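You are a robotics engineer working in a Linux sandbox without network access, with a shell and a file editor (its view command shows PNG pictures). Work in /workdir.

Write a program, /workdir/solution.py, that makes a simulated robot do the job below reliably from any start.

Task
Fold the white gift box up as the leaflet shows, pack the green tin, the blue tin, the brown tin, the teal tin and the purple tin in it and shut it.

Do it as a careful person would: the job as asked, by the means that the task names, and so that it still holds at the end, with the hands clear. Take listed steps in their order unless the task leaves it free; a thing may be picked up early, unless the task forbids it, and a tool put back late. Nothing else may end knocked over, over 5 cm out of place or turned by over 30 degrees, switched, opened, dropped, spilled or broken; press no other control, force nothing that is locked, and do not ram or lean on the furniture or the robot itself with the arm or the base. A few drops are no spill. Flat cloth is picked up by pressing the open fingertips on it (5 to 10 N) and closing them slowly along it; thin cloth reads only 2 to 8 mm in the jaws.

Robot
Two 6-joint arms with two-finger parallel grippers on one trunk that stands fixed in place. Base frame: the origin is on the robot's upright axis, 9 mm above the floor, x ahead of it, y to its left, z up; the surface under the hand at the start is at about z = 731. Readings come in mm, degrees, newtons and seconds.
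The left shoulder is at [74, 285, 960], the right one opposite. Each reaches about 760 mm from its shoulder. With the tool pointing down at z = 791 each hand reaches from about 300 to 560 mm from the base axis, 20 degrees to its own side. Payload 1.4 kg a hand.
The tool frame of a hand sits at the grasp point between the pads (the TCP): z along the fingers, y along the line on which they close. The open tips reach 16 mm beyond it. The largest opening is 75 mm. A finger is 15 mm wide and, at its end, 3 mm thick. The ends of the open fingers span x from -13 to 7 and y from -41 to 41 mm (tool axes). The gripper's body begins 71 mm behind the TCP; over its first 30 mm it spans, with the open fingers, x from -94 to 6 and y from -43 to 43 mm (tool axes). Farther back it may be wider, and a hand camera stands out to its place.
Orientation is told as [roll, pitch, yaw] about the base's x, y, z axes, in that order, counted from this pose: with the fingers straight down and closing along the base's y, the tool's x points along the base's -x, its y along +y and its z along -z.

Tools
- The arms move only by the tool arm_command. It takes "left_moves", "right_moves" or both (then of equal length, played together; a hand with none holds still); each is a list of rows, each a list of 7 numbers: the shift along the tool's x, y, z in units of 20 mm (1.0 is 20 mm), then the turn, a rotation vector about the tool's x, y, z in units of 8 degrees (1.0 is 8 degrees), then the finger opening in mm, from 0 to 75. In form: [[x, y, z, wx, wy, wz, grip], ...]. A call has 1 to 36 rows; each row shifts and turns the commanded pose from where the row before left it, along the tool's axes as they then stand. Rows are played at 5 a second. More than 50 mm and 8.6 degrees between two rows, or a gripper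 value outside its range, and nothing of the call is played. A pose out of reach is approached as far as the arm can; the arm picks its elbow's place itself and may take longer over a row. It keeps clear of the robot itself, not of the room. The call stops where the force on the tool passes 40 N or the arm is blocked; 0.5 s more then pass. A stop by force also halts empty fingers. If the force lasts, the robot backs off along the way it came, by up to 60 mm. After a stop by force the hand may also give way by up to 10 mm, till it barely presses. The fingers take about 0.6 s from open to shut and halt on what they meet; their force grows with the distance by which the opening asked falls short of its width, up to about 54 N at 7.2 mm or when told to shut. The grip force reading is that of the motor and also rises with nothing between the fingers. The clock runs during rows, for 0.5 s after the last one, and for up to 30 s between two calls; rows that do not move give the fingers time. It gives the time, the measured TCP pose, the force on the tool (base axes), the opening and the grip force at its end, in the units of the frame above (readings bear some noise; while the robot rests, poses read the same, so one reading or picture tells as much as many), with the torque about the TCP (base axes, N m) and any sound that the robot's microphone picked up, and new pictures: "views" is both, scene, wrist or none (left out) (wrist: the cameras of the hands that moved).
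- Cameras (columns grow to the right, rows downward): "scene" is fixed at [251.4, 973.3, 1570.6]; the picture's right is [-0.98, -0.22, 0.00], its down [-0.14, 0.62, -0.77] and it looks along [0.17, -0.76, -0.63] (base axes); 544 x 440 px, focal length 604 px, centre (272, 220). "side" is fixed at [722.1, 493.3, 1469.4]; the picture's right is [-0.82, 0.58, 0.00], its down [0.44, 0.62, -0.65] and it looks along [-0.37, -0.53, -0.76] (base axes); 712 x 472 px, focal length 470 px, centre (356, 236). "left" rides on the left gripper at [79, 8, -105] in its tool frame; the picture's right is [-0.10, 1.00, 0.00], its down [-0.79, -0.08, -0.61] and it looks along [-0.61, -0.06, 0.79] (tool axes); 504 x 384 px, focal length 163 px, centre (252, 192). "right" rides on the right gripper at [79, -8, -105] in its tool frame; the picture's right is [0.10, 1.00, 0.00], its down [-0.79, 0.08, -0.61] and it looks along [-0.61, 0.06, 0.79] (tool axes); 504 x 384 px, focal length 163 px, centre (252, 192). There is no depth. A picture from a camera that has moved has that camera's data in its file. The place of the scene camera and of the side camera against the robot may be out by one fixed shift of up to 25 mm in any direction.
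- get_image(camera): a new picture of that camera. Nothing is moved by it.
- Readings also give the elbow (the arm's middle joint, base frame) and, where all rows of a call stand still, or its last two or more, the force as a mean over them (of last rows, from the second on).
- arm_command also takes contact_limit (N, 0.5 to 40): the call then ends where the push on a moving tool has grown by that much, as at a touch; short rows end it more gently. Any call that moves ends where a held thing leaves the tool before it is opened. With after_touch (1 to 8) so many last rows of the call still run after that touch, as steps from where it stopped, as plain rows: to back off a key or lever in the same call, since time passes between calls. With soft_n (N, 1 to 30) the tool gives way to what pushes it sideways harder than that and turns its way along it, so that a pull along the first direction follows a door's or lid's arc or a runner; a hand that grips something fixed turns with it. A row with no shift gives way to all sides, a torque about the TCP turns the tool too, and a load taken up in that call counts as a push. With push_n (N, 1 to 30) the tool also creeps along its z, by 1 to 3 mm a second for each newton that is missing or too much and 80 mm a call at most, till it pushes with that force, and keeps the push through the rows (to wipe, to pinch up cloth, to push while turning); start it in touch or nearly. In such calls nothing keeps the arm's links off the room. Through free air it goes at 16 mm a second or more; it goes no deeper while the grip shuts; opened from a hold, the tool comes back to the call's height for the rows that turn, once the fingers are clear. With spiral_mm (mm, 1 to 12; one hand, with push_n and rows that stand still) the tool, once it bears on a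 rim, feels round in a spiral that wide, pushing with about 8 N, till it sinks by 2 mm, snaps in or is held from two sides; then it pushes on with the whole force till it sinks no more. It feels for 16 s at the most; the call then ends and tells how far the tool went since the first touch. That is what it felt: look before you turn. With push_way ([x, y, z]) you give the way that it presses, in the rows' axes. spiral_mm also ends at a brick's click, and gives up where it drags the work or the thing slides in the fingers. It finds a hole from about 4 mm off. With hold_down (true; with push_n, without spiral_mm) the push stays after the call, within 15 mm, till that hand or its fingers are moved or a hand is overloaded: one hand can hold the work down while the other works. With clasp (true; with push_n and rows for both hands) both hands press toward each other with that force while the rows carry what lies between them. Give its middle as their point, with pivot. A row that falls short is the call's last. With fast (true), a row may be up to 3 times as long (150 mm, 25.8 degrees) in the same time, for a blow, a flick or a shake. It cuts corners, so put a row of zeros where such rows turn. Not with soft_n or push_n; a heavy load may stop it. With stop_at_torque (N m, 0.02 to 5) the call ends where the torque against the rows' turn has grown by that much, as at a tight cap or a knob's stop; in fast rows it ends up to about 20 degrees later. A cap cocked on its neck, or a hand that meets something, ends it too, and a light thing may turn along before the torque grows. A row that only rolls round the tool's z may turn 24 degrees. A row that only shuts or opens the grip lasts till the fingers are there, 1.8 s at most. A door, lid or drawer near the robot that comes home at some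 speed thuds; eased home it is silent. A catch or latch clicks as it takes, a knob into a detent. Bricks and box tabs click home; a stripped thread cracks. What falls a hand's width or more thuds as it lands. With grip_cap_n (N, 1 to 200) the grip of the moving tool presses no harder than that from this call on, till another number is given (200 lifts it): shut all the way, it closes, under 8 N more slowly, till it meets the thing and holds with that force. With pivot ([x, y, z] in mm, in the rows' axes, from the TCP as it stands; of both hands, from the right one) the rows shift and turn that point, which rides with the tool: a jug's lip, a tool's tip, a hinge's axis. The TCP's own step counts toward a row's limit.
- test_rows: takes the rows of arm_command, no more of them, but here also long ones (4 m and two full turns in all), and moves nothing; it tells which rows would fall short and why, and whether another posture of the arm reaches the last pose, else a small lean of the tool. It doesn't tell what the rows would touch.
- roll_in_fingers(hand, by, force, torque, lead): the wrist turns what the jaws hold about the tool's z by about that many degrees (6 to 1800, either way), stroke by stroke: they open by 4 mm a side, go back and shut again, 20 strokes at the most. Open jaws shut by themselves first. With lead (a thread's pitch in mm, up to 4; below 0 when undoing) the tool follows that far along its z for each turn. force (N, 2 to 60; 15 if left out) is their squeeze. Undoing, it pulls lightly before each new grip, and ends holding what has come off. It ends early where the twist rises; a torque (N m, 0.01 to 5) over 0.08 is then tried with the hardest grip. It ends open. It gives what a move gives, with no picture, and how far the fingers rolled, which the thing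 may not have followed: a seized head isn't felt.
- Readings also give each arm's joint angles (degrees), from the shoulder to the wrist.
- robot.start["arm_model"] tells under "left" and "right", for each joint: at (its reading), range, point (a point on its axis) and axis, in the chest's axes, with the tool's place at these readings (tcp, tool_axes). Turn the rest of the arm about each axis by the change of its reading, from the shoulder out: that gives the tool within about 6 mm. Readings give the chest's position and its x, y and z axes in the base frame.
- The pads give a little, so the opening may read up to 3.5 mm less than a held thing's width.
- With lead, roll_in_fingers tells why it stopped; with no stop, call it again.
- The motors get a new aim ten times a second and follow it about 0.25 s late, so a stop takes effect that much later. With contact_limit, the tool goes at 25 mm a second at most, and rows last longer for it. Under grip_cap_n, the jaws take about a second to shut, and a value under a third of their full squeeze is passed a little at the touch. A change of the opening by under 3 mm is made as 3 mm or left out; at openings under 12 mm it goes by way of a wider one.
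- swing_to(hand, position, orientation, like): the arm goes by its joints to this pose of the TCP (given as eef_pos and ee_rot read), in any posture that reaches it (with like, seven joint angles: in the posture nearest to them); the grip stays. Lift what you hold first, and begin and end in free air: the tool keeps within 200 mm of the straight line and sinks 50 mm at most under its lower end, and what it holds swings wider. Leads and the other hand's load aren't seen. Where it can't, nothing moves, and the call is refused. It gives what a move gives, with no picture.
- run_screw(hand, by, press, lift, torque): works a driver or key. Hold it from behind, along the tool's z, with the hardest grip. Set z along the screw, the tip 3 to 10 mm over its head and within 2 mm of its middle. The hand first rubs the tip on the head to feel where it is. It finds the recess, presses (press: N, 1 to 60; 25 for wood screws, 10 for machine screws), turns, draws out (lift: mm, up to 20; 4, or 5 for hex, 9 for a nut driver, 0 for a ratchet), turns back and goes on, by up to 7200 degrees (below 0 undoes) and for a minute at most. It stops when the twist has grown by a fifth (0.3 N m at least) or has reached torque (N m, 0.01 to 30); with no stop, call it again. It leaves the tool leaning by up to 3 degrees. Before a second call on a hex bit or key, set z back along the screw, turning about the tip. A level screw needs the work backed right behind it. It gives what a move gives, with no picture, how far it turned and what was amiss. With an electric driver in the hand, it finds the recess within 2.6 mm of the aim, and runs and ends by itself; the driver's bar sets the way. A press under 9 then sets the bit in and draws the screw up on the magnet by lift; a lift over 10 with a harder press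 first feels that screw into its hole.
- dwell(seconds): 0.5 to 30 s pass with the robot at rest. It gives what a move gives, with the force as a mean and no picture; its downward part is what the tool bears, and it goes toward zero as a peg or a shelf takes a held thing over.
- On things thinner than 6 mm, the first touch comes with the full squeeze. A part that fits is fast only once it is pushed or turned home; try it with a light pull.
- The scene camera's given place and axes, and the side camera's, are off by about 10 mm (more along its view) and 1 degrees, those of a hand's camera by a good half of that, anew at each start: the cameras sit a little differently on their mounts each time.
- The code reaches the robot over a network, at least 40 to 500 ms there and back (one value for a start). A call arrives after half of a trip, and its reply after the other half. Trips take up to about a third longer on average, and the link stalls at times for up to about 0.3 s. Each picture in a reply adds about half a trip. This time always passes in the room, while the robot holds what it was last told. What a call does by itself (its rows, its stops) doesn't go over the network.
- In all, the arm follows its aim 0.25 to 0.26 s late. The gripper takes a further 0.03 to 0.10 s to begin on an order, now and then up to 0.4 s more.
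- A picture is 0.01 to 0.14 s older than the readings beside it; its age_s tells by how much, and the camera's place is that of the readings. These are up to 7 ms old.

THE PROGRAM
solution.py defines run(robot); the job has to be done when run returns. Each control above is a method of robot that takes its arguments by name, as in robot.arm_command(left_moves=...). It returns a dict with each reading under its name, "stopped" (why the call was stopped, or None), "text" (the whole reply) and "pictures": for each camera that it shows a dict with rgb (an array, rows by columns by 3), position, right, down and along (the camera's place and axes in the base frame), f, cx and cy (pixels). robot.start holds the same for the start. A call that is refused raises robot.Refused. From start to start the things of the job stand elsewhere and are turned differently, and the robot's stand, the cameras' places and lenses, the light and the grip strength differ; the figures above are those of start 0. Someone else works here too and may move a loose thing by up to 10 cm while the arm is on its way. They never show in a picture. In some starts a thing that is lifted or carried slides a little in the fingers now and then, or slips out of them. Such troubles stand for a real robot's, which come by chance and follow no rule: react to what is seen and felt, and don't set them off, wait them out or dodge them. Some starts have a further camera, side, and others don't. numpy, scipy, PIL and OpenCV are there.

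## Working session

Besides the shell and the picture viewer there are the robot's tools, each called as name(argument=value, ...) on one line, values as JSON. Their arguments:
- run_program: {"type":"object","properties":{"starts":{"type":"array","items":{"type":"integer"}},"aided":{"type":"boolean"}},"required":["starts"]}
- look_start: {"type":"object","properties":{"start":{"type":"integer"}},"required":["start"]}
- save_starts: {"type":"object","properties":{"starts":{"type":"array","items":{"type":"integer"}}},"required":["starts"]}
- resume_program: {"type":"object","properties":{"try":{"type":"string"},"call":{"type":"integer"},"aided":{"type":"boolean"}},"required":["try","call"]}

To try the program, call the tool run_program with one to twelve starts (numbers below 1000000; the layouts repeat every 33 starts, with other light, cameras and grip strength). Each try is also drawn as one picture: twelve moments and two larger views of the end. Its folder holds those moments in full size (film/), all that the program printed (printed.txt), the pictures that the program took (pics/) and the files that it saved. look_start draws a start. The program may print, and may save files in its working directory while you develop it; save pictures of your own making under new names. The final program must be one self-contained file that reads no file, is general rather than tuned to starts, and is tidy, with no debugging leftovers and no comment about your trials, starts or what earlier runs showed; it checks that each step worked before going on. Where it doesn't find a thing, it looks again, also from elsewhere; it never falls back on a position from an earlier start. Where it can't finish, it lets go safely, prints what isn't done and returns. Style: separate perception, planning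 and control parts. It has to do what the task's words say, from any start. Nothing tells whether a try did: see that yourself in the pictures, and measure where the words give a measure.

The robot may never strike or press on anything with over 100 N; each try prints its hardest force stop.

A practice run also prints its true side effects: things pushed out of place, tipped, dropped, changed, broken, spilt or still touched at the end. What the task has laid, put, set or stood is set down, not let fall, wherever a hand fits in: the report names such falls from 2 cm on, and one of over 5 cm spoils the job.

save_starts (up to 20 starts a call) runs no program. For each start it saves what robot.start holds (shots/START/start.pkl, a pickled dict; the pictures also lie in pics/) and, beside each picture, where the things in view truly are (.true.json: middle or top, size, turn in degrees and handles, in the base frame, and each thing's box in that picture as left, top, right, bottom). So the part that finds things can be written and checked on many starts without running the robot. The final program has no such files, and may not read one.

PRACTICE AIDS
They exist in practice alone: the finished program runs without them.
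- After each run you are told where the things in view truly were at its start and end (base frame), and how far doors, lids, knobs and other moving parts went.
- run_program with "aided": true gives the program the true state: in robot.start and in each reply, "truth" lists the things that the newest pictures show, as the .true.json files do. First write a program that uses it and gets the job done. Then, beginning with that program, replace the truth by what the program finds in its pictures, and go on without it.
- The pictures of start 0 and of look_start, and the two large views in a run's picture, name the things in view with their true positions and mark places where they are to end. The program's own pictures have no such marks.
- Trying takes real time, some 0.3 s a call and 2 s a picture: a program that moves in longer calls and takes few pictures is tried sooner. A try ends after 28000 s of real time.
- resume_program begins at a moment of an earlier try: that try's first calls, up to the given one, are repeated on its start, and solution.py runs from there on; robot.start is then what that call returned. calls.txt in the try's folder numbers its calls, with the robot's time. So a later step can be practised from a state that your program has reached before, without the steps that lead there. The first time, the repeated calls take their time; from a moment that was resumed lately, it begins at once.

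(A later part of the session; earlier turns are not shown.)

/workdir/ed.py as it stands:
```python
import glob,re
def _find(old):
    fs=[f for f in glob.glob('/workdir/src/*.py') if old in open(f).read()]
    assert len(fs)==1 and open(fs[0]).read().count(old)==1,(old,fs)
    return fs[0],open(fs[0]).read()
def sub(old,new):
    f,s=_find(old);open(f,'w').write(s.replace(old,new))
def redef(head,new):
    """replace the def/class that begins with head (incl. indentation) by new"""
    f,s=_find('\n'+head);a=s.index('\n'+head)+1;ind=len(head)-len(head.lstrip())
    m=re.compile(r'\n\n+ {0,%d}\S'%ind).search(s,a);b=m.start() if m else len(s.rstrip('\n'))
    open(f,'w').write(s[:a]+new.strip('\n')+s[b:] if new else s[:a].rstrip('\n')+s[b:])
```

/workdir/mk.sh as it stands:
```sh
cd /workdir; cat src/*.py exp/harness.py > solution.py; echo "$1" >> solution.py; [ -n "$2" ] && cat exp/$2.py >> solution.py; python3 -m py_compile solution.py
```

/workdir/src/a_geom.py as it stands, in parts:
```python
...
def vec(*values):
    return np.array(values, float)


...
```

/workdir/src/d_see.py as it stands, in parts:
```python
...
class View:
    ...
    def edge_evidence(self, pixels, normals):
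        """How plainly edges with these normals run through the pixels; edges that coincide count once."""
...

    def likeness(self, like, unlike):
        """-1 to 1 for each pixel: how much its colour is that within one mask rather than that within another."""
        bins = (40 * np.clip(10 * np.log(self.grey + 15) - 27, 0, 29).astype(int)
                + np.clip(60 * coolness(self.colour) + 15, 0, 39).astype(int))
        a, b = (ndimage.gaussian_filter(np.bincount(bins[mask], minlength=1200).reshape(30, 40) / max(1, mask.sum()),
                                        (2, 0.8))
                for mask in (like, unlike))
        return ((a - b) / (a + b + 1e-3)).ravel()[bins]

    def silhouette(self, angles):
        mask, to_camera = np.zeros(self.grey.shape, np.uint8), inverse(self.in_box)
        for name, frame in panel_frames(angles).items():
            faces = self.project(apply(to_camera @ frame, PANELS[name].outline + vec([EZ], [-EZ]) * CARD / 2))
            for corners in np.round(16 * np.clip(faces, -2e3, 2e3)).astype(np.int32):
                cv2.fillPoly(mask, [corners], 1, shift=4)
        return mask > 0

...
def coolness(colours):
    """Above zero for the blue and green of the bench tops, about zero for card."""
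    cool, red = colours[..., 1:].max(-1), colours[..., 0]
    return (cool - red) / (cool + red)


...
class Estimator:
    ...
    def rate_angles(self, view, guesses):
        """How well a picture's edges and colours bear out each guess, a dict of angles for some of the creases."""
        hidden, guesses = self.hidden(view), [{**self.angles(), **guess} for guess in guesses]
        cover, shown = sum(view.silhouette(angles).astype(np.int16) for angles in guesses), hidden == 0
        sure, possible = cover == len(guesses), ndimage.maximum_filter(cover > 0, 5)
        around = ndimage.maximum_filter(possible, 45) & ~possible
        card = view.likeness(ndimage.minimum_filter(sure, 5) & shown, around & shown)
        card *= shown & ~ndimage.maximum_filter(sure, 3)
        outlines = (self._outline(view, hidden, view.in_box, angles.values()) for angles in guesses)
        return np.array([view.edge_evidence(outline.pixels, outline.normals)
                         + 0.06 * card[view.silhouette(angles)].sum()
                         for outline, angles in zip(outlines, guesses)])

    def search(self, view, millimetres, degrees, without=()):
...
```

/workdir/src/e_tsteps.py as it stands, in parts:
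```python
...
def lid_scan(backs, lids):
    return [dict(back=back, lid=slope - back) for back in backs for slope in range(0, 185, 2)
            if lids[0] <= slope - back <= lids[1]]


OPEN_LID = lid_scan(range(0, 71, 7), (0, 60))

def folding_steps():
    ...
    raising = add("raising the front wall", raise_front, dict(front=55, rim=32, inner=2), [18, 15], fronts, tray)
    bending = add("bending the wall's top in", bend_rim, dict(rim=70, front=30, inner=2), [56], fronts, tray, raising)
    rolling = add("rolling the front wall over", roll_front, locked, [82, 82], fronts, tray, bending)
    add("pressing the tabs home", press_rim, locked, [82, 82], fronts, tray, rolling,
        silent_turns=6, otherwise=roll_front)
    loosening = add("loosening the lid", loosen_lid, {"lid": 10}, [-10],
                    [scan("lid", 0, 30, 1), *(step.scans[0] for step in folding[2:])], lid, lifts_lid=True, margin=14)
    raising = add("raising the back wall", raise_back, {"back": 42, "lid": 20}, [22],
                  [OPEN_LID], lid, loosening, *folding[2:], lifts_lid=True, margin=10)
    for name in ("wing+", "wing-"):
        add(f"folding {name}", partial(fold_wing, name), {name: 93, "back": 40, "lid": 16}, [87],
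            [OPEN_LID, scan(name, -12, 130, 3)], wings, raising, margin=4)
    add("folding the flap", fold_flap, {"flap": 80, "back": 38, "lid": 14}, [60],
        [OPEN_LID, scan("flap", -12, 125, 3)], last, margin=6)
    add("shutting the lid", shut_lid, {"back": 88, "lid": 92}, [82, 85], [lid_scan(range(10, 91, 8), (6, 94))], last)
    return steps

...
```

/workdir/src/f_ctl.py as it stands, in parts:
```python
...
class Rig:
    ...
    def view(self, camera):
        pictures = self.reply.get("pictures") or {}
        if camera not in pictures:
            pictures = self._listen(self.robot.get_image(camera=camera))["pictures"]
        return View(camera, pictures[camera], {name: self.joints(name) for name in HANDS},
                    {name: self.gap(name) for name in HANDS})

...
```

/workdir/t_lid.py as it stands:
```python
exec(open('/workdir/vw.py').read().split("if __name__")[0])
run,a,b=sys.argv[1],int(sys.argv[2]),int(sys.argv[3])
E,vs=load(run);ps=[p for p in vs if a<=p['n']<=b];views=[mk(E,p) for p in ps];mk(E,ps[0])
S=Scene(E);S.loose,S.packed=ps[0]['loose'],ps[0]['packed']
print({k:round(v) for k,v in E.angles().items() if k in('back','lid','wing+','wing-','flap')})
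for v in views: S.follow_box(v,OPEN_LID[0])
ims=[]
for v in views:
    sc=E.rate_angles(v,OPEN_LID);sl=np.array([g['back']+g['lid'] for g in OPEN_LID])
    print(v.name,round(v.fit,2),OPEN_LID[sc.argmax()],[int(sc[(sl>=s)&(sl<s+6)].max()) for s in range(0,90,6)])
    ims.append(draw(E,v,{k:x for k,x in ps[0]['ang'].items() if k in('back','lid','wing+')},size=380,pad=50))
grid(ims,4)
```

```bash
cd /workdir && cat > /tmp/e.py <<'E'
exec(open('/workdir/ed.py').read())
redef('    def likeness(','''
    def likeness(self, like, unlike):
        """-1 to 1 for each pixel: how much its colour is that within one mask rather than that within another."""
        green, blue = self.colour[..., 1], self.colour[..., 2]
        shades = vec(10 * np.log(self.grey + 15) - 27, 60 * coolness(self.colour) + 15,
                     40 * (green - blue) / (green + blue) + 12)
        shape = 30, 40, 30
        bins = np.ravel_multi_index(tuple(shades.astype(int)), shape, mode="clip")
        counts = (np.bincount(bins[mask], minlength=np.prod(shape)) / max(1, mask.sum()) for mask in (like, unlike))
        a, b = (ndimage.gaussian_filter(count.reshape(shape), (2, 0.8, 0.8)) for count in counts)
        return ((a - b) / (a + b + 3e-4)).ravel()[bins]
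''')
sub('''        return np.array([view.edge_evidence(outline.pixels, outline.normals)
                         + 0.06 * card[view.silhouette(angles)].sum()
                         for outline, angles in zip(outlines, guesses)])
''','''        edges = np.array([view.edge_evidence(outline.pixels, outline.normals) for outline in outlines])
        colours = np.array([card[view.silhouette(angles)].sum() for angles in guesses])
        return edges + colours * min(0.06, 2 * np.ptp(edges) / (np.ptp(colours) + 1e-6))
''')
sub('''OPEN_LID = lid_scan(range(0, 71, 7), (0, 60))''','''RAISED_LID = lid_scan(range(28, 50, 7), (5, 30))''')
sub('''                  [OPEN_LID], lid, loosening,''','''                  [lid_scan(range(0, 71, 7), (0, 60))], lid, loosening,''')
E
python3 /tmp/e.py && sed -i 's/OPEN_LID/RAISED_LID/' src/*.py t_lid.py && grep -n '_LID' src/*.py | cut -c1-150 && awk 'length>120 && !/# DEV/{print FILENAME FNR}' src/*.py; for c in "691 694" "832 835" "942 945"; do python3 t_lid.py 136_start417 $c 2>&1 | tail -1 | cut -c1-100; done; sed -i 's/for s in range(0,90,6)/for s in range(36,78,6)/' t_lid.py; for c in "691 694" "832 835"; do python3 t_lid.py 136_start417 $c; done; ./mk.sh "RESUME=[('136_start417',15)]"
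```

```text
src/e_tsteps.py:35:RAISED_LID = lid_scan(range(28, 50, 7), (5, 30))
src/e_tsteps.py:76:            [RAISED_LID, scan(name, -12, 130, 3)], wings, raising, margin=4)
src/e_tsteps.py:78:        [RAISED_LID, scan("flap", -12, 125, 3)], last, margin=6)
src/g_job.py:22:        self.check([RAISED_LID])
NameError: name 'OPEN_LID' is not defined
NameError: name 'OPEN_LID' is not defined
NameError: name 'OPEN_LID' is not defined
{'back': 40, 'lid': 16, 'wing+': 93, 'wing-': 0, 'flap': 0}
{'back': 40, 'lid': 16, 'wing+': 93, 'wing-': 0, 'flap': 0}Traceback (most recent call last):
  File "/workdir/t_lid.py", line 9, in <module>
    sc=E.rate_angles(v,RAISED_LID);sl=np.array([g['back']+g['lid'] for g in OPEN_LID])
                                                                            ^^^^^^^^
NameError: name 'OPEN_LID' is not defined
Traceback (most recent call last):
  File "/workdir/t_lid.py", line 9, in <module>
    sc=E.rate_angles(v,RAISED_LID);sl=np.array([g['back']+g['lid'] for g in OPEN_LID])
                                                                            ^^^^^^^^
NameError: name 'OPEN_LID' is not defined
```

resume_program(try="136_start417", call=634, aided=true)

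```text
start 417: the program ran to its end; ended at 1666 s after 340 calls; force stops 0; side effects: none; picture: runs/137_start417/film.png
truly, at the start (base frame, mm): white gift box middle [487.0, -22.0, 738.0], turned -10.0 degrees; tin middle [285.0, -341.0, 750.0], turned 8.0 degrees; white gift box inside top [488.0, -20.0, 740.0], turned -10.0 degrees; tin middle [584.0, -299.0, 750.0], turned -34.0 degrees; tin middle [329.0, -237.0, 750.0], turned -134.0 degrees; tin middle [434.0, -314.0, 750.0], turned 79.0 degrees; tin middle [688.0, -346.0, 750.0], turned 173.0 degrees; white gift box left side middle [376.0, -2.0, 738.0], turned to 0.0 degrees (shut 90.0, open 0.0); white gift box left front ear middle [355.0, -121.0, 738.0], turned to -0.0 degrees (shut 90.0, open 0.0); white gift box left back ear middle [397.0, 114.0, 738.0], turned to 0.0 degrees (shut 90.0, open 0.0); white gift box inner wall middle [458.0, -187.0, 738.0], turned to 0.0 degrees (shut 90.0, open 0.0); white gift box wall top middle [462.0, -163.0, 738.0], turned to 0.0 degrees (shut 90.0, open 0.0); white gift box front wall middle [467.0, -138.0, 738.0], turned to -0.0 degrees (shut 90.0, open 0.0); driftwood stick middle [297.0, -488.0, 746.0], turned -105.0 degrees; white gift box back wall middle [508.0, 95.0, 738.0], turned to -0.0 degrees (shut 90.0, open 0.0); driftwood stick middle [352.0, -515.0, 745.0], turned -104.0 degrees
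truly, at the end (base frame, mm): driftwood stick middle [297.0, -488.0, 746.0], turned -105.0 degrees; driftwood stick middle [352.0, -515.0, 745.0], turned -104.0 degrees; driftwood stick middle [416.0, -504.0, 745.0], turned -100.0 degrees; driftwood stick middle [467.0, -551.0, 746.0], turned -108.0 degrees; driftwood stick middle [530.0, -544.0, 745.0], turned -101.0 degrees; white gift box wall top middle [407.0, -73.0, 782.0], turned to 82.2 degrees (shut 90.0, open 0.0); white gift box front wall middle [407.0, -77.0, 760.0], turned to 89.4 degrees (shut 90.0, open 0.0); white gift box inner wall middle [407.0, -70.0, 761.0], turned to 96.7 degrees (shut 90.0, open 0.0); drag knob middle [506.0, 501.0, 746.0], turned -105.0 degrees; stone tree base middle [377.0, -705.0, 867.0], turned -102.0 degrees
truly, parts that move: white gift box left side turns from 90 (shut) to 0 (open) degrees: 0 at the start, 0 to 137.4 on the way, 89.5 at the end; white gift box left front ear turns from 90 (shut) to 0 (open) degrees: -0 at the start, -6.3 to 137.1 on the way, 89.5 at the end; white gift box left back ear turns from 90 (shut) to 0 (open) degrees: 0 at the start, -6.2 to 137.9 on the way, 89.3 at the end; white gift box inner wall turns from 90 (shut) to 0 (open) degrees: 0 at the start, 0 to 108.2 on the way, 96.7 at the end; white gift box wall top turns from 90 (shut) to 0 (open) degrees: 0 at the start, -0.1 to 108.6 on the way, 82.2 at the end; white gift box front wall turns from 90 (shut) to 0 (open) degrees: -0 at the start, -0 to 90.8 on the way, 89.4 at the end; white gift box back wall turns from 90 (shut) to 0 (open) degrees: -0 at the start, -0.2 to 90.6 on the way, 87.3 at the end; white gift box lid turns from 90 (shut) to 0 (open) degrees: 0 at the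 start, -0.1 to 94.7 on the way, 94.7 at the end
                                                                                                                                                                                                                                                                                                                                                                                                                                                                                                                                                                                                                                                                                                                                                                                                                                                                                                                                                                                                                                                                                                                                                                                                                                                                                                                                                                                                                                                                                                                                                                                                                                                                                                                                                                                                                                                                                                                                                                                                                                                                                                                                                                                                                                                                                                                                                                                                                                               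                                                                                                                                                   .
```

```bash
cd /workdir; grep -c OPEN_LID src/*.py | grep -v ':0'; sed -i 's/OPEN_LID/RAISED_LID/g' t_lid.py t_ev.py; python3 sm.py 137 | fold -w 220; python3 t_lid.py 136_start417 691 694; rm -rf src_bak_137; cp -r src src_bak_137; cat src/*.py | grep -v '# DEV' > solution.py && python3 -m py_compile solution.py && awk 'length>120{print FNR}' solution.py; cp solution.py final_138.py; md5sum solution.py; for s in 432 435 440 442 445 450 452 453 456 459; do ls -d runs/*_start$s 2>/dev/null; done
```

```text
== 137_start417 15#634 G[411 41 42] (fe+78/90 fe-79/90 back47 lid8/13 wing+97) | 16 17#729 G[403 26 2] (back30/37 lid24/15 flap69/79) | 18#785 <there is nothing between the fingers> () | 19#934 (be+82/90 be-82/89 back87 
lid92 flap70/85) END 555s 334M cpu 54s   | 
{'back': 40, 'lid': 16, 'wing+': 93, 'wing-': 0, 'flap': 0}
scene 0.9 {'back': 49, 'lid': 5} [5, 21, 25, 35, 23, 16, 16]
right 0.92 {'back': 49, 'lid': 5} [20, 24, 38, 44, 42, 35, 28]
left 0.93 {'back': 49, 'lid': 5} [-10, 4, 13, 20, 9, 0, -4]
side 0.9 {'back': 42, 'lid': 14} [-13, 6, 33, 46, 37, 31, 29]
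5ad32b3bcd15022262227f1941bc46cb  solution.py
```

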